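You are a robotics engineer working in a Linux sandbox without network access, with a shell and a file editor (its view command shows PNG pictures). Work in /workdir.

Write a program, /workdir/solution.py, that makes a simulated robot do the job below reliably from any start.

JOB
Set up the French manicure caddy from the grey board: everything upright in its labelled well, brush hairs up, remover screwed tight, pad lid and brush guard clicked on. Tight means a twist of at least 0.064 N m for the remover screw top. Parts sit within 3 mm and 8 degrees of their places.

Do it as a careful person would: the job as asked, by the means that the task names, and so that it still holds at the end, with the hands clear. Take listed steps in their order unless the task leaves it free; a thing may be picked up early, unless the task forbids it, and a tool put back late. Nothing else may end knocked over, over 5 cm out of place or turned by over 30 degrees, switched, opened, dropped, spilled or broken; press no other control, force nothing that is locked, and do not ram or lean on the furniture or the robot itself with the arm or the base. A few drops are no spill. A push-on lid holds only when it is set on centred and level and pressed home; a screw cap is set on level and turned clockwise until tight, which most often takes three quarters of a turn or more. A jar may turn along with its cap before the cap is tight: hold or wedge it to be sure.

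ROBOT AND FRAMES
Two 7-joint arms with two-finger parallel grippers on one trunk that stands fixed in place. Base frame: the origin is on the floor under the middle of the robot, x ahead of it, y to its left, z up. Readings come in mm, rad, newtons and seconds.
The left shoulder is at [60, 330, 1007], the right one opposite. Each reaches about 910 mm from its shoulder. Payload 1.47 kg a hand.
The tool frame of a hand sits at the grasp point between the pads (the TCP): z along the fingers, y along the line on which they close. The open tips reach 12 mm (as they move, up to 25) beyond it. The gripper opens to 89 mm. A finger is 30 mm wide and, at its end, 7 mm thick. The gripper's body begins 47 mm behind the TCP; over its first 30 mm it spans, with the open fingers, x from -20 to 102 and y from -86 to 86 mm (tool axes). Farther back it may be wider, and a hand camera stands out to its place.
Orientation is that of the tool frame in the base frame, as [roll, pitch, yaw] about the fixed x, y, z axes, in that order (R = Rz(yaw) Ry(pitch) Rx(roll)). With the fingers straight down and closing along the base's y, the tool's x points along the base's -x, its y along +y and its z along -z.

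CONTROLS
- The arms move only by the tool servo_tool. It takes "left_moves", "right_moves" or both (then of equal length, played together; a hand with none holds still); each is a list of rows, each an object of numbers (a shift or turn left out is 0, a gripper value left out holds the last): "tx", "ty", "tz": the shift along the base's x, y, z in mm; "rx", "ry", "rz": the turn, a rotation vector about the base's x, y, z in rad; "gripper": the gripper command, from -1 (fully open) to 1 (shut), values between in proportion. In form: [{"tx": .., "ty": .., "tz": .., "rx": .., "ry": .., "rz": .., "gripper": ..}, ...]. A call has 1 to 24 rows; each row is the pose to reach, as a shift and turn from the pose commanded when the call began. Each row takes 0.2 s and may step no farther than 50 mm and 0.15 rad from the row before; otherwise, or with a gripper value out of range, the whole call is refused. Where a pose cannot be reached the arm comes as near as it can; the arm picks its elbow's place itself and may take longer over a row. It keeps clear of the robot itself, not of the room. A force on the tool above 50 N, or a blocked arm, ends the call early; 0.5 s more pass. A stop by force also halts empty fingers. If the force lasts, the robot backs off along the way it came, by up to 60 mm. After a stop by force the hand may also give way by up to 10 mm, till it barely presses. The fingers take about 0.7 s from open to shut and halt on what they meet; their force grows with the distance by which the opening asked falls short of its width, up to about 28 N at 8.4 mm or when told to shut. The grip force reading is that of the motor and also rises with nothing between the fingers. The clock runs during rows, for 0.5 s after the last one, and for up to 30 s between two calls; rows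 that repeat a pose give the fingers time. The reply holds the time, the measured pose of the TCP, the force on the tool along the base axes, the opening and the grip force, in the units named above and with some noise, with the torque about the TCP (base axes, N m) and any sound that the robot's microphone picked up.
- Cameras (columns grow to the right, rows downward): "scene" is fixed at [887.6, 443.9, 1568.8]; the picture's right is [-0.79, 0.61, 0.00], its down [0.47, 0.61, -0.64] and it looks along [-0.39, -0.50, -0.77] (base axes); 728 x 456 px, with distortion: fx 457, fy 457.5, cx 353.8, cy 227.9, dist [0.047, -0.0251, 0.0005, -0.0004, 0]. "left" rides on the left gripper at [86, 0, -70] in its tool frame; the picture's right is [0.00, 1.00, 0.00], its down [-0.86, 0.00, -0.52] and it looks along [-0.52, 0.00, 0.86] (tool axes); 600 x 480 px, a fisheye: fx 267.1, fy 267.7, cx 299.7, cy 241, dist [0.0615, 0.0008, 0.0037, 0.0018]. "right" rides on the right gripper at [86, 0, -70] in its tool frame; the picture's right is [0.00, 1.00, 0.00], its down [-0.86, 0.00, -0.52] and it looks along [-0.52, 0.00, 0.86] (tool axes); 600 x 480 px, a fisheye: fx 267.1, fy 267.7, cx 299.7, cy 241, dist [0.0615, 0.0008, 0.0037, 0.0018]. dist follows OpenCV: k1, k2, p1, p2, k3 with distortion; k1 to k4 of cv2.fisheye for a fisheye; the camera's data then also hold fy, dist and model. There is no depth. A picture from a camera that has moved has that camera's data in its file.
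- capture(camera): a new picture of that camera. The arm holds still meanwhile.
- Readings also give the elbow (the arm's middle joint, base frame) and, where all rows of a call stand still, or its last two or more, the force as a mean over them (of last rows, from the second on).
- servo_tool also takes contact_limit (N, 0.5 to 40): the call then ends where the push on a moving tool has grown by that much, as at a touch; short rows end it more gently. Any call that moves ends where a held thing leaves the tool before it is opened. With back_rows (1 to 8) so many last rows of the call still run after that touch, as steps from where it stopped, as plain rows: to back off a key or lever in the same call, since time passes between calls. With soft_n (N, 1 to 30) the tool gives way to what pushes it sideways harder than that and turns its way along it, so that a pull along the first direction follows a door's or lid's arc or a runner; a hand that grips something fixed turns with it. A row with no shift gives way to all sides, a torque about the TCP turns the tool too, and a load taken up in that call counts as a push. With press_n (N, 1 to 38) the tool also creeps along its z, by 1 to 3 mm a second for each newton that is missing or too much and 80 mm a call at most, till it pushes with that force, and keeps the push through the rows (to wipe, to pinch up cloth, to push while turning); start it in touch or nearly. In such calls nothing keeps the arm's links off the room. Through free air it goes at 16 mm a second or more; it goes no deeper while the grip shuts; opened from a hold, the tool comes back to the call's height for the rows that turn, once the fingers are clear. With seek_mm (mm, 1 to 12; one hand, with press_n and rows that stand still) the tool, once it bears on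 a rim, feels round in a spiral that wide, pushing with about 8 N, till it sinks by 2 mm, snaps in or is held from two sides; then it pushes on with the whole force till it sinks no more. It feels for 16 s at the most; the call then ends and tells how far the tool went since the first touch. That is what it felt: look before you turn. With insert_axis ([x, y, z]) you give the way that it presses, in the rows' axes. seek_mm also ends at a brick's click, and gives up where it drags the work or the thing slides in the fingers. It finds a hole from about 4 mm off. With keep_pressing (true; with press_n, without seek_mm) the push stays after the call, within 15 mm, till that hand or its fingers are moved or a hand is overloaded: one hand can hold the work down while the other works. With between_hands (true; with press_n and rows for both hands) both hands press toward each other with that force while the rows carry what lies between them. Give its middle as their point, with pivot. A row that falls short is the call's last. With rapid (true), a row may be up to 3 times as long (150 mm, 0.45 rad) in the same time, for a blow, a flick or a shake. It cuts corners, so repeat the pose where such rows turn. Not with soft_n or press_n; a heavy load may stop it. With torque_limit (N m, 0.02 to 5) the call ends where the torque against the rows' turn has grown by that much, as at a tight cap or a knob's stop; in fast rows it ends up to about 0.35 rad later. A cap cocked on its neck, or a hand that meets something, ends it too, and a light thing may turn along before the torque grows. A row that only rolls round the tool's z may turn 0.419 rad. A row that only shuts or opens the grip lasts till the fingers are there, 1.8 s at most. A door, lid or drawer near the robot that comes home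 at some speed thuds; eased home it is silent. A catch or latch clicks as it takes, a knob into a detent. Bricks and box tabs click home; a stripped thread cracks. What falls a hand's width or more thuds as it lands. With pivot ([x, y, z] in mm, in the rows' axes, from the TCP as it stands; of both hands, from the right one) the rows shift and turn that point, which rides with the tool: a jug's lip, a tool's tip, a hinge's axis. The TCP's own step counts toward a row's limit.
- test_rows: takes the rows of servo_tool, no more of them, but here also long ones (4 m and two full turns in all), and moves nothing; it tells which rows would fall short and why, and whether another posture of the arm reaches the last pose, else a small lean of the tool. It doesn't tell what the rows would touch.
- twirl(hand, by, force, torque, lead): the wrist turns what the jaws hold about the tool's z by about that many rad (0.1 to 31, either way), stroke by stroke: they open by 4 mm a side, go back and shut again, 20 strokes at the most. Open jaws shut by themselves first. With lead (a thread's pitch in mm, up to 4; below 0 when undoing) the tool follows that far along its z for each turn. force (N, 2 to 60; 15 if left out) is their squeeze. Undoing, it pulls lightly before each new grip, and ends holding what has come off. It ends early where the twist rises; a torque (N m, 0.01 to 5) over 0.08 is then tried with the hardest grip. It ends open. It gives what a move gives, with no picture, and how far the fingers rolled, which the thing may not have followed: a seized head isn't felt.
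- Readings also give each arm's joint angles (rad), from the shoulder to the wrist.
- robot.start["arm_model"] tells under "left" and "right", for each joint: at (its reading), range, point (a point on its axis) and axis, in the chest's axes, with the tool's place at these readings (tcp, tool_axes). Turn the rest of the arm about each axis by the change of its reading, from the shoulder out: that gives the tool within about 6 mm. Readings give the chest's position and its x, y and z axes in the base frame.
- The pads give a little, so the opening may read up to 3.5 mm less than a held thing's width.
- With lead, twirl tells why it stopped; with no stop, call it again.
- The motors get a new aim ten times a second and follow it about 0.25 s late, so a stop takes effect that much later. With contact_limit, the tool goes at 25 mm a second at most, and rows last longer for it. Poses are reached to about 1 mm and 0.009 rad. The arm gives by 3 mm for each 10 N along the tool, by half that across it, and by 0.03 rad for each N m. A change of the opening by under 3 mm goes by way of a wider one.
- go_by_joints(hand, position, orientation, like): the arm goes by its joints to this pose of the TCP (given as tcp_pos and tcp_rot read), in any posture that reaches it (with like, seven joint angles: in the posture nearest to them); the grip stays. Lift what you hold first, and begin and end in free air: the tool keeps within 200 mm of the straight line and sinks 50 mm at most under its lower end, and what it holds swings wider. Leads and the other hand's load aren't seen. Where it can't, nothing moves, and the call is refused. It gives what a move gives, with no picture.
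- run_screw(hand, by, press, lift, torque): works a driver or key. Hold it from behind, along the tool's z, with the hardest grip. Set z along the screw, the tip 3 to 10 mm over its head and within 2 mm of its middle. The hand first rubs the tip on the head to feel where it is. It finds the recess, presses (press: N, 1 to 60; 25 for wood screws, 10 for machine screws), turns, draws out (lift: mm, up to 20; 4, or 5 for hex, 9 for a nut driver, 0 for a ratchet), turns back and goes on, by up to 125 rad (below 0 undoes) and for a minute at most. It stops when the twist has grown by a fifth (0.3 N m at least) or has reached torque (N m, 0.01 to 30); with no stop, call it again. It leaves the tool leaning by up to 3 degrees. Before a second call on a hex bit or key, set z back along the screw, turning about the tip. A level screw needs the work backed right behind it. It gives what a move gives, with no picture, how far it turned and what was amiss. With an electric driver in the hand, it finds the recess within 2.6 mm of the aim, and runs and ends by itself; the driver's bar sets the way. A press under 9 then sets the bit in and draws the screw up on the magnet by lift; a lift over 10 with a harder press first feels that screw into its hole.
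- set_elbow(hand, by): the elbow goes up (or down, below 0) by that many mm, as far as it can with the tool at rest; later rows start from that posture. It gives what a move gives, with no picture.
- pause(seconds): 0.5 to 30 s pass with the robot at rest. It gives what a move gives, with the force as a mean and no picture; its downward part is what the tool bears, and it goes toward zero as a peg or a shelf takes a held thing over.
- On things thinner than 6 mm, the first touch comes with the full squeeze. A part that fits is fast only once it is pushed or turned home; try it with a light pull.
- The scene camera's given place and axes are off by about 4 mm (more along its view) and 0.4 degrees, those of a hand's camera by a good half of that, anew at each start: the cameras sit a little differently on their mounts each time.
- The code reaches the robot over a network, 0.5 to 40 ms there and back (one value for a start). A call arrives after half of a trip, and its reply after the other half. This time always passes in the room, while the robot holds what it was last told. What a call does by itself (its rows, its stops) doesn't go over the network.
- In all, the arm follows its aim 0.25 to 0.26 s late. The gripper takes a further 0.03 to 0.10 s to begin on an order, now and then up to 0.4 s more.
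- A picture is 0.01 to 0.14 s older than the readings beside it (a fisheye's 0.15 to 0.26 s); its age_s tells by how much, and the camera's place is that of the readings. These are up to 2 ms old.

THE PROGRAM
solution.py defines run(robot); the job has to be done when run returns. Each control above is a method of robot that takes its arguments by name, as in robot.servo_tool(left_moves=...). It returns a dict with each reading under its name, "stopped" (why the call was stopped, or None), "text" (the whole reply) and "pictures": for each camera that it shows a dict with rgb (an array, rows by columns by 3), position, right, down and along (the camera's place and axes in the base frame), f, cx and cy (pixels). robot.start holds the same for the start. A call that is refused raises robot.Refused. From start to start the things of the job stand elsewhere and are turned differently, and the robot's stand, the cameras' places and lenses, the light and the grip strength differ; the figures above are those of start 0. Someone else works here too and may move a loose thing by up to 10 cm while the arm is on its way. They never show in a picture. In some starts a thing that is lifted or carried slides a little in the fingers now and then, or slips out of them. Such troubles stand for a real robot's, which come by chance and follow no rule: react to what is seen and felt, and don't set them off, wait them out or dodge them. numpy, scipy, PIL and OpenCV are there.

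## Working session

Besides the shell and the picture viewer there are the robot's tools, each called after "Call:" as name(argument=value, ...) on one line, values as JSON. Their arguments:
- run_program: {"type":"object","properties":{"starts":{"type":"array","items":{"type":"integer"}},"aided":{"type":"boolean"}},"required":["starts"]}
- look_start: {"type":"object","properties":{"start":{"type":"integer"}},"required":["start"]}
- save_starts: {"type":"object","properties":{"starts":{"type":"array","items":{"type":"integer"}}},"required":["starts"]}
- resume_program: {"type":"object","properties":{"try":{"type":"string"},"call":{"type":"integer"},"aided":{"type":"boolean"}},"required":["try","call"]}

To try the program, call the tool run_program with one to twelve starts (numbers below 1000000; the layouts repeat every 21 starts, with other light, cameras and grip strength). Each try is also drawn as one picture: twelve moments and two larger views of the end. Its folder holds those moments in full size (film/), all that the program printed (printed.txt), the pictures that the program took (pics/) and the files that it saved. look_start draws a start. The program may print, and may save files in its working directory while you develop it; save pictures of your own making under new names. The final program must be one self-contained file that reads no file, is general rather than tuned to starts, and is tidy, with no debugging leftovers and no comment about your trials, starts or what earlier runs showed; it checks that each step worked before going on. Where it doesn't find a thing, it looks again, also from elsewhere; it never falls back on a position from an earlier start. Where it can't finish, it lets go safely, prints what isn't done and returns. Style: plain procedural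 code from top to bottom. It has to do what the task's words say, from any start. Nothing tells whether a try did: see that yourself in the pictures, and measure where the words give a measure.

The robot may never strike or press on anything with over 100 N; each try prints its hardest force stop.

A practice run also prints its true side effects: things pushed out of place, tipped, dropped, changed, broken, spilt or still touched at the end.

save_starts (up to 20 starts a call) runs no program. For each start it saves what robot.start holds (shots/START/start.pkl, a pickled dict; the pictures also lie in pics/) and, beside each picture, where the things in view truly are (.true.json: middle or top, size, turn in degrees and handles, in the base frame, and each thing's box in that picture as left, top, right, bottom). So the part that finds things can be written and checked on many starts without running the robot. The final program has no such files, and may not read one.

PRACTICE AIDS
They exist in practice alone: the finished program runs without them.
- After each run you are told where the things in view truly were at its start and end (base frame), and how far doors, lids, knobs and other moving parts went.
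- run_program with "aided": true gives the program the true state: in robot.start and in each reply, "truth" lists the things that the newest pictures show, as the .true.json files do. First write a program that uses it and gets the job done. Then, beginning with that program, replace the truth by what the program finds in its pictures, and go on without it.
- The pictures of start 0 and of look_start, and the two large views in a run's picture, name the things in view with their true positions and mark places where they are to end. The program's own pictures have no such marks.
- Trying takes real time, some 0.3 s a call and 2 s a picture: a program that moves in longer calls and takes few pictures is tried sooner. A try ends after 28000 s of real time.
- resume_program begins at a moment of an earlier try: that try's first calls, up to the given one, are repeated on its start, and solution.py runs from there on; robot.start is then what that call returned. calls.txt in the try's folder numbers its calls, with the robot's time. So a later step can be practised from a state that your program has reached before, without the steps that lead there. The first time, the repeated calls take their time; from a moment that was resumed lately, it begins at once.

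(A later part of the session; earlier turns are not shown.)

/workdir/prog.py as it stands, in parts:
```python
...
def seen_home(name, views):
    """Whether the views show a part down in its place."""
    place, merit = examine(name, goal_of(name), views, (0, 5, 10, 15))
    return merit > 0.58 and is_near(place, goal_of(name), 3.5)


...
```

Call:
run_program(starts=[52,53,54,55,56,57,58,59], aided=true)

```text
start 52: the program ran to its end; ended at 710 s after 491 calls; force stops 0; side effects: none; picture: runs/015_start52/film.png
truly, at the start (base frame, mm): new white polish middle [379.0, 451.0, 794.0], turned 105.0 degrees; new top coat middle [434.0, 346.0, 800.0], turned -98.0 degrees; new base coat middle [535.0, 316.0, 800.0], turned 64.0 degrees; new pink polish middle [515.0, 493.0, 794.0], turned -140.0 degrees; new remover middle [487.0, -93.0, 815.0], turned 149.0 degrees; dip cup middle [332.0, 71.0, 779.0], turned 93.0 degrees; pad tub middle [339.0, -61.0, 792.0], turned -82.0 degrees; filbert brush middle [369.0, 295.0, 781.0], turned 2.0 degrees; remover screw top middle [342.0, 22.0, 775.0], turned -63.0 degrees; pad tub lid middle [468.0, -290.0, 772.0], turned 127.0 degrees; brush guard middle [400.0, 178.0, 789.0], turned -12.0 degrees; practice nail with the green peg middle [645.0, 413.0, 784.0], turned -97.0 degrees; practice nail with the blue peg middle [645.0, 369.0, 784.0], turned -93.0 degrees; sanding bit middle [625.0, 555.0, 771.0], turned to -0.0 degrees (shut 0.0, open 360.0); caddy block middle [497.0, 100.0, 781.0], turned -90.0 degrees; practice nail with the white peg middle [645.0, 325.0, 784.0], turned -90.0 degrees
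truly, at the end (base frame, mm): new white polish middle [540.0, 67.0, 814.0], turned 57.0 degrees; new top coat middle [540.0, 1.0, 814.0], turned -129.0 degrees; new base coat middle [541.0, 199.0, 814.0], turned 47.0 degrees; new pink polish middle [540.0, 132.0, 814.0], turned 177.0 degrees; new remover middle [471.0, 200.0, 829.0], turned 159.0 degrees; dip cup middle [471.0, 133.0, 800.0], turned 74.0 degrees; pad tub middle [474.0, 7.0, 806.0], turned -82.0 degrees; filbert brush middle [474.0, 74.0, 849.0], turned -14.0 degrees; remover screw top middle [471.0, 200.0, 873.0], turned -44.0 degrees; pad tub lid middle [474.0, 7.0, 836.0], turned 157.0 degrees; brush guard middle [477.0, 73.0, 912.0], turned -9.0 degrees; emery board middle [602.0, -330.0, 766.0], turned -89.0 degrees; practice nail with the green peg middle [645.0, 413.0, 784.0], turned -97.0 degrees; practice nail with the blue peg middle [645.0, 369.0, 784.0], turned -93.0 degrees; emery board middle [627.0, -333.0, 766.0], turned -91.0 degrees; practice nail with the white peg middle [645.0, 325.0, 784.0], turned -90.0 degrees
truly, parts that move: sanding bit turns from 0 (shut) to 360 (open) degrees: -0 at the start, -0 to -0 on the way, -0 at the end; clean-up brush bristles turns from -65 (shut) to 65 (open) degrees: 0 at the start, 0 to 0 on the way, 0 at the end; electric nail file switch turns from -12 (shut) to 12 (open) degrees: -12 at the start, -12 to -12 on the way, -12 at the end
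The caddy is set up.
real 1478 cpu 62 robot 710 mem 299

start 53: the program ran to its end; ended at 691 s after 482 calls; force stops 0; side effects: none; picture: runs/015_start53/film.png
truly, at the start (base frame, mm): new white polish middle [515.0, -23.0, 800.0], turned 28.0 degrees; new top coat middle [558.0, 213.0, 800.0], turned 177.0 degrees; new base coat middle [654.0, 269.0, 794.0], turned 106.0 degrees; new pink polish middle [580.0, 144.0, 800.0], turned -123.0 degrees; new remover middle [642.0, -344.0, 815.0], turned -10.0 degrees; dip cup middle [605.0, -284.0, 779.0], turned -14.0 degrees; pad tub middle [650.0, -428.0, 791.0], turned 124.0 degrees; filbert brush middle [519.0, 95.0, 781.0], turned 2.0 degrees; remover screw top middle [510.0, -127.0, 775.0], turned 25.0 degrees; pad tub lid middle [503.0, -389.0, 778.0], turned 125.0 degrees; brush guard middle [457.0, -136.0, 783.0], turned -133.0 degrees; grey work board middle [600.0, -100.0, 771.0], turned -90.0 degrees
truly, at the end (base frame, mm): new white polish middle [690.0, -132.0, 814.0], turned 18.0 degrees; new top coat middle [691.0, -199.0, 814.0], turned 138.0 degrees; new base coat middle [690.0, -2.0, 814.0], turned 86.0 degrees; new pink polish middle [691.0, -67.0, 814.0], turned -143.0 degrees; new remover middle [621.0, 0.0, 829.0], turned 7.0 degrees; dip cup middle [622.0, -67.0, 800.0], turned 86.0 degrees; pad tub middle [623.0, -192.0, 806.0], turned -157.0 degrees; filbert brush middle [621.0, -125.0, 848.0], turned 30.0 degrees; remover screw top middle [621.0, 0.0, 873.0], turned -8.0 degrees; pad tub lid middle [623.0, -192.0, 836.0], turned 174.0 degrees; brush guard middle [622.0, -125.0, 912.0], turned -142.0 degrees
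truly, parts that move: clean-up brush bristles turns from -65 (shut) to 65 (open) degrees: 0 at the start, 0 to 0 on the way, 0 at the end; sanding bit turns from 0 (shut) to 360 (open) degrees: -0 at the start, -0 to -0 on the way, -0 at the end; electric nail file switch turns from -12 (shut) to 12 (open) degrees: -12 at the start, -12 to -12 on the way, -12 at the end
The caddy is set up.
real 1370 cpu 62 robot 691 mem 324

start 54: the program ran to its end; ended at 849 s after 618 calls; force stops 0; side effects: none; picture: runs/015_start54/film.png
truly, at the start (base frame, mm): new white polish middle [662.0, 250.0, 800.0], turned 165.0 degrees; new top coat middle [674.0, 317.0, 800.0], turned 3.0 degrees; new base coat middle [587.0, 365.0, 794.0], turned 36.0 degrees; new pink polish middle [581.0, 242.0, 800.0], turned 5.0 degrees; new remover middle [611.0, -387.0, 809.0], turned -107.0 degrees; dip cup middle [473.0, -14.0, 777.0], turned -150.0 degrees; pad tub middle [571.0, -305.0, 792.0], turned -36.0 degrees; filbert brush middle [520.0, 195.0, 781.0], turned 2.0 degrees; remover screw top middle [627.0, 187.0, 775.0], turned 1.0 degrees; pad tub lid middle [520.0, 67.0, 778.0], turned -88.0 degrees; brush guard middle [459.0, 118.0, 783.0], turned -41.0 degrees; grey work board middle [600.0, 0.0, 771.0], turned -90.0 degrees; caddy block middle [647.0, 0.0, 781.0], turned -90.0 degrees
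truly, at the end (base frame, mm): new white polish middle [691.0, -34.0, 814.0], turned 145.0 degrees; new top coat middle [690.0, -99.0, 814.0], turned -27.0 degrees; new base coat middle [691.0, 99.0, 814.0], turned 16.0 degrees; new pink polish middle [691.0, 32.0, 814.0], turned -15.0 degrees; new remover middle [622.0, 99.0, 829.0], turned -59.0 degrees; dip cup middle [621.0, 32.0, 800.0], turned 168.0 degrees; pad tub middle [624.0, -93.0, 806.0], turned -17.0 degrees; filbert brush middle [621.0, -26.0, 848.0], turned 30.0 degrees; remover screw top middle [627.0, 187.0, 775.0], turned 1.0 degrees; pad tub lid middle [624.0, -93.0, 836.0], turned -98.0 degrees; brush guard middle [621.0, -25.0, 912.0], turned -61.0 degrees
truly, parts that move: clean-up brush bristles turns from -65 (shut) to 65 (open) degrees: 0 at the start, 0 to 0 on the way, 0 at the end; sanding bit turns from 0 (shut) to 360 (open) degrees: -0 at the start, -0 to -0 on the way, -0 at the end; electric nail file switch turns from -12 (shut) to 12 (open) degrees: -12 at the start, -12 to -12 on the way, -12 at the end
Not done: screw top
real 1523 cpu 84 robot 849 mem 330

start 55: the program ran to its end; ended at 712 s after 487 calls; force stops 0; side effects: none; picture: runs/015_start55/film.png
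truly, at the start (base frame, mm): new white polish middle [631.0, 431.0, 775.0], turned -1.0 degrees; new top coat middle [548.0, 273.0, 800.0], turned 19.0 degrees; new base coat middle [443.0, -16.0, 800.0], turned -93.0 degrees; new pink polish middle [517.0, 444.0, 794.0], turned -165.0 degrees; new remover middle [439.0, -164.0, 815.0], turned 110.0 degrees; dip cup middle [424.0, 271.0, 777.0], turned -89.0 degrees; pad tub middle [586.0, -249.0, 792.0], turned -172.0 degrees; filbert brush middle [469.0, 245.0, 781.0], turned 2.0 degrees; remover screw top middle [439.0, 104.0, 775.0], turned 75.0 degrees; pad tub lid middle [457.0, -235.0, 778.0], turned -92.0 degrees; brush guard middle [577.0, -106.0, 789.0], turned -176.0 degrees; grey work board middle [550.0, 50.0, 771.0], turned -90.0 degrees; caddy block middle [597.0, 50.0, 781.0], turned -90.0 degrees
truly, at the end (base frame, mm): new white polish middle [640.0, 17.0, 814.0], turned -63.0 degrees; new top coat middle [641.0, -50.0, 814.0], turned -1.0 degrees; new base coat middle [640.0, 149.0, 814.0], turned -73.0 degrees; new pink polish middle [640.0, 82.0, 814.0], turned 165.0 degrees; new remover middle [571.0, 150.0, 829.0], turned 125.0 degrees; dip cup middle [571.0, 83.0, 800.0], turned -50.0 degrees; pad tub middle [574.0, -44.0, 806.0], turned -138.0 degrees; filbert brush middle [571.0, 25.0, 848.0], turned -10.0 degrees; remover screw top middle [571.0, 150.0, 873.0], turned 69.0 degrees; pad tub lid middle [574.0, -44.0, 836.0], turned -61.0 degrees; brush guard middle [571.0, 25.0, 912.0], turned 148.0 degrees
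truly, parts that move: clean-up brush bristles turns from -65 (shut) to 65 (open) degrees: 0 at the start, 0 to 0 on the way, 0 at the end; sanding bit turns from 0 (shut) to 360 (open) degrees: -0 at the start, -0 to -0 on the way, -0 at the end; electric nail file switch turns from -12 (shut) to 12 (open) degrees: -12 at the start, -12 to -12 on the way, -12 at the end
The caddy is set up.
real 1358 cpu 64 robot 712 mem 303

start 56: the program ran to its end; ended at 682 s after 472 calls; force stops 0; side effects: none; picture: runs/015_start56/film.png
truly, at the start (base frame, mm): new white polish middle [696.0, 225.0, 800.0], turned -17.0 degrees; new top coat middle [540.0, 309.0, 794.0], turned 14.0 degrees; new base coat middle [566.0, 210.0, 800.0], turned -116.0 degrees; new pink polish middle [640.0, 318.0, 794.0], turned -80.0 degrees; new remover middle [514.0, -347.0, 815.0], turned 39.0 degrees; dip cup middle [472.0, -191.0, 776.0], turned -33.0 degrees; pad tub middle [634.0, -258.0, 792.0], turned -123.0 degrees; filbert brush middle [520.0, 145.0, 781.0], turned 2.0 degrees; remover screw top middle [490.0, -28.0, 775.0], turned -137.0 degrees; pad tub lid middle [540.0, -240.0, 778.0], turned -90.0 degrees; brush guard middle [542.0, -13.0, 789.0], turned 26.0 degrees; grey work board middle [600.0, -50.0, 771.0], turned -90.0 degrees; caddy block middle [647.0, -50.0, 781.0], turned -90.0 degrees
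truly, at the end (base frame, mm): new white polish middle [690.0, -83.0, 814.0], turned -37.0 degrees; new top coat middle [690.0, -149.0, 814.0], turned -25.0 degrees; new base coat middle [689.0, 49.0, 814.0], turned -126.0 degrees; new pink polish middle [691.0, -17.0, 814.0], turned -107.0 degrees; new remover middle [621.0, 50.0, 829.0], turned 58.0 degrees; dip cup middle [621.0, -17.0, 800.0], turned 17.0 degrees; pad tub middle [623.0, -143.0, 806.0], turned -113.0 degrees; filbert brush middle [621.0, -75.0, 848.0], turned 28.0 degrees; remover screw top middle [621.0, 50.0, 873.0], turned -147.0 degrees; pad tub lid middle [623.0, -143.0, 836.0], turned -60.0 degrees; brush guard middle [621.0, -75.0, 912.0], turned 44.0 degrees
truly, parts that move: clean-up brush bristles turns from -65 (shut) to 65 (open) degrees: 0 at the start, 0 to 0 on the way, 0 at the end; sanding bit turns from 0 (shut) to 360 (open) degrees: -0 at the start, -0 to -0 on the way, -0 at the end; electric nail file switch turns from -12 (shut) to 12 (open) degrees: -12 at the start, -12 to -12 on the way, -12 at the end
The caddy is set up.
real 1394 cpu 62 robot 682 mem 326

start 57: the program ran to its end; ended at 676 s after 482 calls; force stops 0; side effects: none; picture: runs/015_start57/film.png
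truly, at the start (base frame, mm): new white polish middle [629.0, 409.0, 794.0], turned -153.0 degrees; new top coat middle [572.0, 251.0, 800.0], turned 10.0 degrees; new base coat middle [569.0, 411.0, 794.0], turned 159.0 degrees; new pink polish middle [632.0, 293.0, 800.0], turned -6.0 degrees; new remover middle [608.0, -226.0, 815.0], turned -50.0 degrees; dip cup middle [452.0, 140.0, 779.0], turned 2.0 degrees; pad tub middle [599.0, -354.0, 786.0], turned -91.0 degrees; filbert brush middle [470.0, 245.0, 781.0], turned 2.0 degrees; remover screw top middle [493.0, -50.0, 775.0], turned -45.0 degrees; pad tub lid middle [466.0, -132.0, 778.0], turned 147.0 degrees; brush guard middle [542.0, -134.0, 789.0], turned 7.0 degrees; grey work board middle [550.0, 50.0, 771.0], turned -90.0 degrees; caddy block middle [597.0, 50.0, 781.0], turned -90.0 degrees; practice nail with the gold peg middle [745.0, 187.0, 784.0], turned -85.0 degrees; practice nail with the black peg middle [745.0, 231.0, 784.0], turned -85.0 degrees; clean-up brush middle [742.0, -44.0, 764.0], turned 58.0 degrees
truly, at the end (base frame, mm): new white polish middle [640.0, 16.0, 814.0], turned 167.0 degrees; new top coat middle [640.0, -50.0, 814.0], turned -11.0 degrees; new base coat middle [640.0, 148.0, 814.0], turned 125.0 degrees; new pink polish middle [640.0, 82.0, 814.0], turned -26.0 degrees; new remover middle [571.0, 150.0, 829.0], turned -35.0 degrees; dip cup middle [571.0, 84.0, 800.0], turned 3.0 degrees; pad tub middle [574.0, -43.0, 806.0], turned -61.0 degrees; filbert brush middle [571.0, 25.0, 848.0], turned 39.0 degrees; remover screw top middle [571.0, 150.0, 873.0], turned -71.0 degrees; pad tub lid middle [574.0, -43.0, 836.0], turned 157.0 degrees; brush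 guard middle [571.0, 25.0, 912.0], turned 12.0 degrees
truly, parts that move: right table drawer slides from 0 (shut) to 300 (open) mm: 0 at the start, 0 to 0 on the way, 0 at the end; clean-up brush bristles turns from -65 (shut) to 65 (open) degrees: 0 at the start, 0 to 0 on the way, 0 at the end; sanding bit turns from 0 (shut) to 360 (open) degrees: -0 at the start, -0 to -0 on the way, -0 at the end; electric nail file switch turns from -12 (shut) to 12 (open) degrees: -12 at the start, -12 to -12 on the way, -12 at the end
The caddy is set up.
real 1332 cpu 60 robot 676 mem 330

start 58: the program ran to its end; ended at 696 s after 485 calls; force stops 0; side effects: none; picture: runs/015_start58/film.png
truly, at the start (base frame, mm): new white polish middle [449.0, 433.0, 794.0], turned -23.0 degrees; new top coat middle [480.0, 232.0, 800.0], turned 136.0 degrees; new base coat middle [545.0, 434.0, 774.0], turned 173.0 degrees; new pink polish middle [467.0, 303.0, 800.0], turned -46.0 degrees; new remover middle [459.0, -157.0, 815.0], turned 75.0 degrees; dip cup middle [366.0, 221.0, 773.0], turned -104.0 degrees; pad tub middle [558.0, -329.0, 786.0], turned 176.0 degrees; filbert brush middle [420.0, 245.0, 781.0], turned 2.0 degrees; remover screw top middle [398.0, -70.0, 775.0], turned 54.0 degrees; pad tub lid middle [412.0, -334.0, 772.0], turned 103.0 degrees; brush guard middle [359.0, -133.0, 783.0], turned 4.0 degrees; grey work board middle [500.0, 50.0, 771.0], turned -90.0 degrees; caddy block middle [547.0, 50.0, 781.0], turned -90.0 degrees; practice nail with the black peg middle [695.0, 231.0, 784.0], turned -85.0 degrees; practice nail with the gold peg middle [695.0, 187.0, 784.0], turned -85.0 degrees; practice nail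 with the white peg middle [695.0, 275.0, 784.0], turned -90.0 degrees
truly, at the end (base frame, mm): new white polish middle [590.0, 17.0, 814.0], turned -62.0 degrees; new top coat middle [590.0, -50.0, 814.0], turned 106.0 degrees; new base coat middle [590.0, 149.0, 814.0], turned 108.0 degrees; new pink polish middle [591.0, 82.0, 814.0], turned -66.0 degrees; new remover middle [521.0, 151.0, 829.0], turned 93.0 degrees; dip cup middle [522.0, 82.0, 800.0], turned -135.0 degrees; pad tub middle [523.0, -42.0, 806.0], turned -155.0 degrees; filbert brush middle [521.0, 25.0, 848.0], turned -8.0 degrees; remover screw top middle [521.0, 151.0, 873.0], turned 72.0 degrees; pad tub lid middle [523.0, -42.0, 836.0], turned 144.0 degrees; brush guard middle [521.0, 25.0, 912.0], turned 35.0 degrees; emery board middle [652.0, -380.0, 766.0], turned -89.0 degrees; emery board middle [677.0, -383.0, 766.0], turned -91.0 degrees; sanding bit middle [675.0, 505.0, 771.0], turned to -0.0 degrees (shut 0.0, open 360.0); practice nail with the green peg middle [695.0, 363.0, 784.0], turned -97.0 degrees
truly, parts that move: left table drawer slides from 0 (shut) to 300 (open) mm: 0 at the start, 0 to 0 on the way, 0 at the end; right table drawer slides from 0 (shut) to 300 (open) mm: 0 at the start, 0 to 0 on the way, 0 at the end; clean-up brush bristles turns from -65 (shut) to 65 (open) degrees: 0 at the start, 0 to 0 on the way, 0 at the end; sanding bit turns from 0 (shut) to 360 (open) degrees: -0 at the start, -0 to -0 on the way, -0 at the end; electric nail file switch turns from -12 (shut) to 12 (open) degrees: -12 at the start, -12 to -12 on the way, -12 at the end
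The caddy is set up.
real 1326 cpu 65 robot 696 mem 292

start 59: the program ran to its end; ended at 927 s after 668 calls; force stops 0; side effects: none; picture: runs/015_start59/film.png
truly, at the start (base frame, mm): new white polish middle [671.0, 270.0, 800.0], turned 129.0 degrees; new top coat middle [532.0, -66.0, 800.0], turned 8.0 degrees; new base coat middle [533.0, 434.0, 794.0], turned 92.0 degrees; new pink polish middle [524.0, 93.0, 800.0], turned -97.0 degrees; new remover middle [687.0, -215.0, 815.0], turned 178.0 degrees; dip cup middle [466.0, -98.0, 773.0], turned -8.0 degrees; pad tub middle [602.0, -316.0, 786.0], turned -33.0 degrees; filbert brush middle [520.0, 245.0, 781.0], turned 2.0 degrees; remover screw top middle [498.0, 38.0, 775.0], turned -88.0 degrees; pad tub lid middle [540.0, -140.0, 778.0], turned -90.0 degrees; brush guard middle [529.0, -337.0, 783.0], turned -147.0 degrees; grey work board middle [600.0, 50.0, 771.0], turned -90.0 degrees; caddy block middle [647.0, 50.0, 781.0], turned -90.0 degrees
truly, at the end (base frame, mm): new white polish middle [691.0, 17.0, 814.0], turned 108.0 degrees; new top coat middle [690.0, -49.0, 814.0], turned -3.0 degrees; new base coat middle [691.0, 149.0, 814.0], turned 63.0 degrees; new pink polish middle [691.0, 83.0, 814.0], turned -87.0 degrees; new remover middle [621.0, 150.0, 829.0], turned 176.0 degrees; dip cup middle [621.0, 83.0, 800.0], turned -10.0 degrees; pad tub middle [624.0, -43.0, 806.0], turned -2.0 degrees; filbert brush middle [621.0, 25.0, 848.0], turned -29.0 degrees; remover screw top middle [621.0, 150.0, 873.0], turned -158.0 degrees; pad tub lid middle [624.0, -43.0, 836.0], turned -70.0 degrees; brush guard middle [529.0, -337.0, 783.0],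 turned -147.0 degrees
truly, parts that move: clean-up brush bristles turns from -65 (shut) to 65 (open) degrees: 0 at the start, 0 to 0 on the way, 0 at the end; sanding bit turns from 0 (shut) to 360 (open) degrees: -0 at the start, -0 to -0 on the way, -0 at the end; electric nail file switch turns from -12 (shut) to 12 (open) degrees: -12 at the start, -12 to -12 on the way, -12 at the end
Not done: brush guard
real 1725 cpu 118 robot 927 mem 602
```

```bash
cd /workdir; cat > dev/ev.sh <<'E'
#!/bin/bash
# notable events of runs
for r in "$@"; do echo "=== $r"; grep -v "^#\|^    \(examine\|in_hand\|watch True\|measure_hold\|lower\|next_plan\|seen_home.*True\)\|hand, to its place\|^stroke\|^  File\|^    [a-z ^~]*[(=^~]" $r/log.txt | cut -c1-210; grep "out of reach\|blocked\|thud\|crack\|hardest" $r/log.txt | grep -v " test " | cut -c1-60,120-330 | head -${N:-5}; done
E
bash dev/ev.sh runs/015_start*
```

```text
=== runs/015_start52
    search remover 0.74; pad lid 0.82; pad tub 0.73; pink polish 0.79; top coat 0.71; base coat 0.76; white polish 0.80; brush 0.74; screw top 0.85; dip cup 0.77; brush guard 0.83
The caddy is set up.
real 1478 cpu 62 robot 710 mem 299
=== runs/015_start53
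    search remover 0.74; pad lid 0.74; pad tub 0.74; pink polish 0.73; top coat 0.67; base coat 0.74; white polish 0.74; brush 0.68; screw top 0.86; dip cup 0.80; brush guard 0.74
The caddy is set up.
real 1370 cpu 62 robot 691 mem 324
=== runs/015_start54
    search remover 0.79; pad lid 0.81; pad tub 0.80; pink polish 0.78; top coat 0.72; base coat 0.76; white polish 0.79; brush 0.69; screw top 0.74; dip cup 0.86; brush guard 0.69
the screw top was not free to be gripped
    seen_home screw top False
    search screw top 0.75 [627. 187. 774.] [-0.01 -0.02  1.  ]
the screw top was not free to be gripped
    seen_home screw top False
    search screw top 0.75 [627. 187. 775.] [-0.01 -0.01  1.  ]
the screw top was not free to be gripped
    seen_home screw top False
    search screw top 0.76 [627. 187. 775.] [ 0.   -0.01  1.  ]
the screw top was not free to be gripped
    seen_home screw top False
    search screw top 0.75 [627. 187. 774.] [ 0.   -0.01  1.  ]
the screw top was not free to be gripped
    seen_home screw top False
    search screw top 0.76 [627. 187. 774.] [ 0.   -0.01  1.  ]
the screw top was not free to be gripped
    seen_home screw top False
    search screw top 0.74 [627. 187. 775.] [-0.01 -0.01  1.  ]
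Not done: screw top
real 1523 cpu 84 robot 849 mem 330
=== runs/015_start55
    search remover 0.74; pad lid 0.80; pad tub 0.67; pink polish 0.71; top coat 0.72; base coat 0.75; white polish 0.75; brush 0.72; screw top 0.86; dip cup 0.84; brush guard 0.75
The caddy is set up.
real 1358 cpu 64 robot 712 mem 303
=== runs/015_start56
    search remover 0.79; pad lid 0.80; pad tub 0.77; pink polish 0.77; top coat 0.62; base coat 0.77; white polish 0.80; brush 0.66; screw top 0.89; dip cup 0.89; brush guard 0.77
The caddy is set up.
real 1394 cpu 62 robot 682 mem 326
=== runs/015_start57
    search remover 0.79; pad lid 0.81; pad tub 0.74; pink polish 0.78; top coat 0.73; base coat 0.80; white polish 0.85; brush 0.69; screw top 0.78; dip cup 0.87; brush guard 0.77
The caddy is set up.
real 1332 cpu 60 robot 676 mem 330
=== runs/015_start58
    search remover 0.76; pad lid 0.83; pad tub 0.76; pink polish 0.72; top coat 0.70; base coat 0.75; white polish 0.76; brush 0.71; screw top 0.79; dip cup 0.69; brush guard 0.63
The caddy is set up.
real 1326 cpu 65 robot 696 mem 292
=== runs/015_start59
    search remover 0.83; pad lid 0.77; pad tub 0.39; pink polish 0.75; top coat 0.64; base coat 0.69; white polish 0.79; brush 0.68; screw top 0.86; dip cup 0.74; brush guard 0.00
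    search brush guard 0.10
    search brush guard 0.10
    search brush guard 0.06
    search brush guard 0.07
    search brush guard 0.07
    search brush guard 0.08
    search brush guard 0.04
    search brush guard 0.04
not where it was: pad tub
    search pad tub 0.49 [784. 302. 793.] [-0.94 -0.   -0.35]
    search pad tub 0.67 [ 602. -316.  786.] [0.   0.01 1.  ]
Not done: brush guard
real 1725 cpu 118 robot 927 mem 602
```

```bash
cd /workdir && ls && wc -l src/*.py && cat src/10_base.py
```

```text
__pycache__
dev
mont.py
pics
prog.py
runs
shots
solution.py
src
start0
truth_all.txt
tt.py
  182 src/10_base.py
  110 src/20_view.py
   86 src/30_caddy.py
  130 src/40_parts.py
  225 src/50_find.py
  319 src/60_move.py
  141 src/70_plan.py
  174 src/80_look.py
  313 src/90_job.py
 1680 total
"""Sets up the French manicure caddy with two arms and their hand cameras.

Lengths are in mm, angles in rad. Every part is a solid of revolution; its place is
(foot, axis): the middle of its underside and the direction from there to its top.
"""
from contextlib import suppress
from functools import cache
from itertools import product
from types import SimpleNamespace

import cv2
import numpy as np
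from scipy import ndimage
from scipy.spatial import cKDTree
from scipy.spatial.transform import Rotation

UP = np.array([0.0, 0.0, 1.0])
HANDS = ("left", "right")
SIDE = {"left": 1, "right": -1}
OTHER = {"left": "right", "right": "left"}
SHOULDER = {"left": np.array([60.0, 330.0, 1007.0]), "right": np.array([60.0, -330.0, 1007.0])}
MAST = np.linspace([-105, 0, 740], [-105, 0, 1500], 20)
FINGERS_DOWN = np.diag([1.0, -1.0, -1.0])
CAMERA_AT = np.array([86.0, 0.0, -70.0])
CAMERA_AXES = np.array([[0, 1, 0], [-0.8562, 0, -0.5166], [-0.5166, 0, 0.8562]]).T
FULLY_OPEN = 89.0
MAP_LOW, MAP_HIGH, MAP_STEP = np.array([100.0, -800.0]), np.array([1100.0, 800.0]), 2.0
MARGINS = (2, 4, 8, 12)

# The caddy's frame has its origin in the middle of the top face, x away from the robot.
CADDY_HALF = np.array([67.8, 134.6])
BOARD_MIDDLE, BOARD_HALF = np.array([-47.0, 0.0]), np.array([120.0, 320.0])
BOARD_Z, TABLE_Z = -30.0, -36.0
WORK_LOW, WORK_HIGH = np.array([-205.0, -520.0, -33.0]), np.array([110.0, 520.0, 60.0])

# Where the left camera looks from, the right one opposite: x, y and tilt.
FIRST_EYES = [(20, 150, 0.15), (20, 290, 0.15), (20, 430, 0.15),
              (-150, 400, 0.545), (-150, 260, 0.545), (-150, 120, 0.545)]
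SECOND_EYES = [(90, 40, 0.3), (90, 210, 0.3), (90, 370, 0.3), (-40, 520, 0.4),
               (-70, 340, 0.4), (-70, 190, 0.4), (-200, 40, 0.545), (-50, 20, 0.545)]
CADDY_EYES = [(-120, 90, 0.545), (70, 170, 0.3)]

# The board's brush rests and peg: x, y, half sizes and top.
FIXTURES = [(-128, 251.5, 11, 4, -14), (-128, 166.5, 11, 4, -14), (-122, 0, 4, 4, -18)]

# Wells: x, y, depth, outer radius of the printed ring.
WELLS = {
    "base coat": (43.0, 99.0, 16.0, 18.6),
    "pink polish": (43.0, 33.0, 16.0, 18.6),
    "white polish": (43.0, -33.0, 16.0, 18.6),
    "top coat": (43.0, -99.0, 16.0, 18.6),
    "remover": (-26.0, 100.0, 16.0, 25.0),
    "dip cup": (-26.0, 33.0, 8.5, 18.15),
    "brush": (-26.0, -25.0, 24.0, 7.5),
    "pad tub": (-24.0, -93.0, 16.0, 32.0),
}

# Closures: what they go on, their foot's height on it, and how far above that they first touch.
CLOSURES = {"screw top": ("remover", 84.0, 6.0), "pad lid": ("pad tub", 44.0, 1.5), "brush guard": ("brush", 117.0, 1.5)}
TIGHT, THREAD_PITCH = 0.064, 3.0

# The parts are set up stage by stage, the far row of wells first.
STAGES = [("base coat", "pink polish", "white polish", "top coat"), ("remover", "dip cup", "pad tub"),
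          ("brush",), ("screw top",), ("pad lid",), ("brush guard",)]

# Where each part is gripped: the height above its foot, and its width there.
GRIPS = {"base coat": (54, 17), "pink polish": (54, 17), "white polish": (54, 17), "top coat": (54, 17),
         "remover": (62, 42), "dip cup": (24, 32), "pad tub": (42, 56), "brush": (75, 7),
         "screw top": (15, 26), "pad lid": (24.5, 15), "brush guard": (35, 12)}


def polish_profile(fill, cap):
    return [(5, 0, fill), (5, 13.1, fill), (30, 13, fill), (35.7, 8.9, cap), (69, 7, cap), (69, 0, None)]


# Outlines from foot to top: height, radius, and the colour from there to the next corner.
PROFILES = {
    "remover": [(0, 0, "sky"), (0, 19.3, "sky"), (3.5, 21, "label"), (69, 21, "sky"), (77.5, 17.4, "sky"),
                (85, 8.8, "sky"), (97.7, 8.9, None), (97.7, 0, None)],
    "pad lid": [(0, 0, "mint"), (0, 28.9, "mint"), (11.5, 28.9, "mint"), (11.5, 7.5, "mint"),
                (23.5, 7.5, "mint"), (23.5, 0, None)],
    "pad tub": [(0, 0, "white"), (0, 26.5, "white"), (2.2, 28, "white"), (43, 28, "white"),
                (44.3, 27, "white"), (51.6, 26, "white"), (51.6, 0, None)],
    "pink polish": polish_profile("rose", "magenta"),
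    "top coat": polish_profile("lilac", "black"),
    "base coat": polish_profile("cream", "ochre"),
    "white polish": polish_profile("white", "white"),
    "brush": [(0, 0, "black"), (0, 3.4, "black"), (111.5, 3.5, "gold"), (113.5, 3.6, "gold"), (115, 4.9, "gold"),
              (117, 3.3, "gold"), (141, 2.7, "black"), (148, 2, "black"), (153, 0, None)],
    "screw top": [(0, 0, None), (0, 13, "teal"), (17.3, 12.9, "teal"), (17.3, 0, None)],
    "dip cup": [(0.5, 0, "frost"), (0.5, 13.1, "frost"), (25.2, 16, "frost"), (25.2, 0, None)],
    "brush guard": [(0, 0, None), (0, 6, "gold"), (46, 5.7, "gold"), (46, 0, None)],
}

# Colours: means and spreads of brightness, redness and blueness, the board being zero.
COLOURS = {
    "black": ((-1.35, 0.10, -0.12), (0.45, 0.15, 0.14)),
    "cream": ((0.00, 0.16, -0.23), (0.38, 0.055, 0.075)),
    "frost": ((0.23, 0.03, -0.05), (0.16, 0.035, 0.035)),
    "gold": ((-0.30, 0.25, -0.56), (0.40, 0.08, 0.17)),
    "lilac": ((0.10, 0.06, 0.00), (0.38, 0.05, 0.04)),
    "magenta": ((0.00, 0.83, 0.20), (0.32, 0.20, 0.08)),
    "mint": ((0.25, -0.24, -0.12), (0.30, 0.07, 0.04)),
    "ochre": ((-0.10, 0.35, -0.57), (0.30, 0.065, 0.13)),
    "rose": ((0.03, 0.40, -0.04), (0.40, 0.10, 0.055)),
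    "sky": ((0.12, -0.19, -0.02), (0.33, 0.06, 0.035)),
    "teal": ((-0.30, -0.70, 0.02), (0.45, 0.23, 0.06)),
    "white": ((0.35, 0.05, -0.065), (0.33, 0.04, 0.04)),
}
MIXED = {"label": ("sky", "sky", "white", "teal")}
HUE_LOW, HUE_STEP, HUE_BINS = np.array([-2.0, -1.2, -1.0]), np.array([0.14, 0.03, 0.03]), (21, 84, 48)

# The height of the point on each part's axis by whose colour it is first sought.
TELLTALE = {"remover": (60, "sky"), "pad lid": (8, "mint"), "pad tub": (35, "white"),
            "pink polish": (52, "magenta"), "top coat": (22, "lilac"), "base coat": (22, "cream"),
            "white polish": (26, "white"), "brush": (128, "gold"), "screw top": (9, "teal"),
            "dip cup": (13, "frost"), "brush guard": (25, "gold")}

S = SimpleNamespace()


class Trouble(Exception):
    """A step did not work."""


# ---------------------------------------------------------------- geometry

def unit(v):
    return v / np.maximum(np.linalg.norm(v, axis=-1, keepdims=True), 1e-9)


def turn(vector):
    return Rotation.from_rotvec(vector).as_matrix()


def wrap(angle):
    return (angle + np.pi) % (2 * np.pi) - np.pi


def heading(angle):
    return np.stack([np.cos(angle), np.sin(angle), np.zeros_like(angle)], -1)


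def grid(*ranges):
    return np.stack(np.meshgrid(*ranges, indexing="ij"), -1)


def from_caddy(points, caddy=None):
    caddy = S.caddy if caddy is None else caddy
    return np.asarray(points, float) @ turn(caddy[3] * UP).T + caddy[:3]


def to_caddy(points):
    return (points - S.caddy[:3]) @ turn(S.caddy[3] * UP)


def finger_reach(width):
    """How far the fingertips stand beyond the TCP at this opening."""
    return np.sqrt(55.0 ** 2 - (35.46 - (FULLY_OPEN - width) / 2) ** 2) - 30.0


def gripper_boxes(width):
    """The gripper as boxes (x, y and z ranges) in the tool frame; the camera comes last."""
    tip, half = finger_reach(width), width / 2
    boxes = []
    for x, inner, outer, back, front in [(15, half, half + 7.5, tip - 9, tip),
                                         (15, half, half + 14, tip - 40, tip - 9),
                                         (15, half + 4, half + 30, tip - 62, tip - 40),
                                         (18, 15, max(half + 38, 60), -80, tip - 62)]:
        boxes += [(-x, x, inner, outer, back, front), (-x, x, -outer, -inner, back, front)]
    return boxes + [(-22, 22, -52, 52, -110, -49), (-36, 36, -55, 55, -160, -105),
                    (-62, -20, -18, 18, -120, -76), (-46, 46, -46, 46, -290, -150),
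                    (20, 102, -14, 14, -120, -72), (68, 102, -20, 20, -95, -47)]


def box_points(box, spacing):
    """Points on the faces of a box."""
    ranges = [np.linspace(a, b, int(np.ceil((b - a) / spacing)) + 1) for a, b in np.reshape(box, (3, 2))]
    points = grid(*ranges)
    on_face = np.ones(points.shape[:3], bool)
    on_face[1:-1, 1:-1, 1:-1] = False
    return points[on_face]
```

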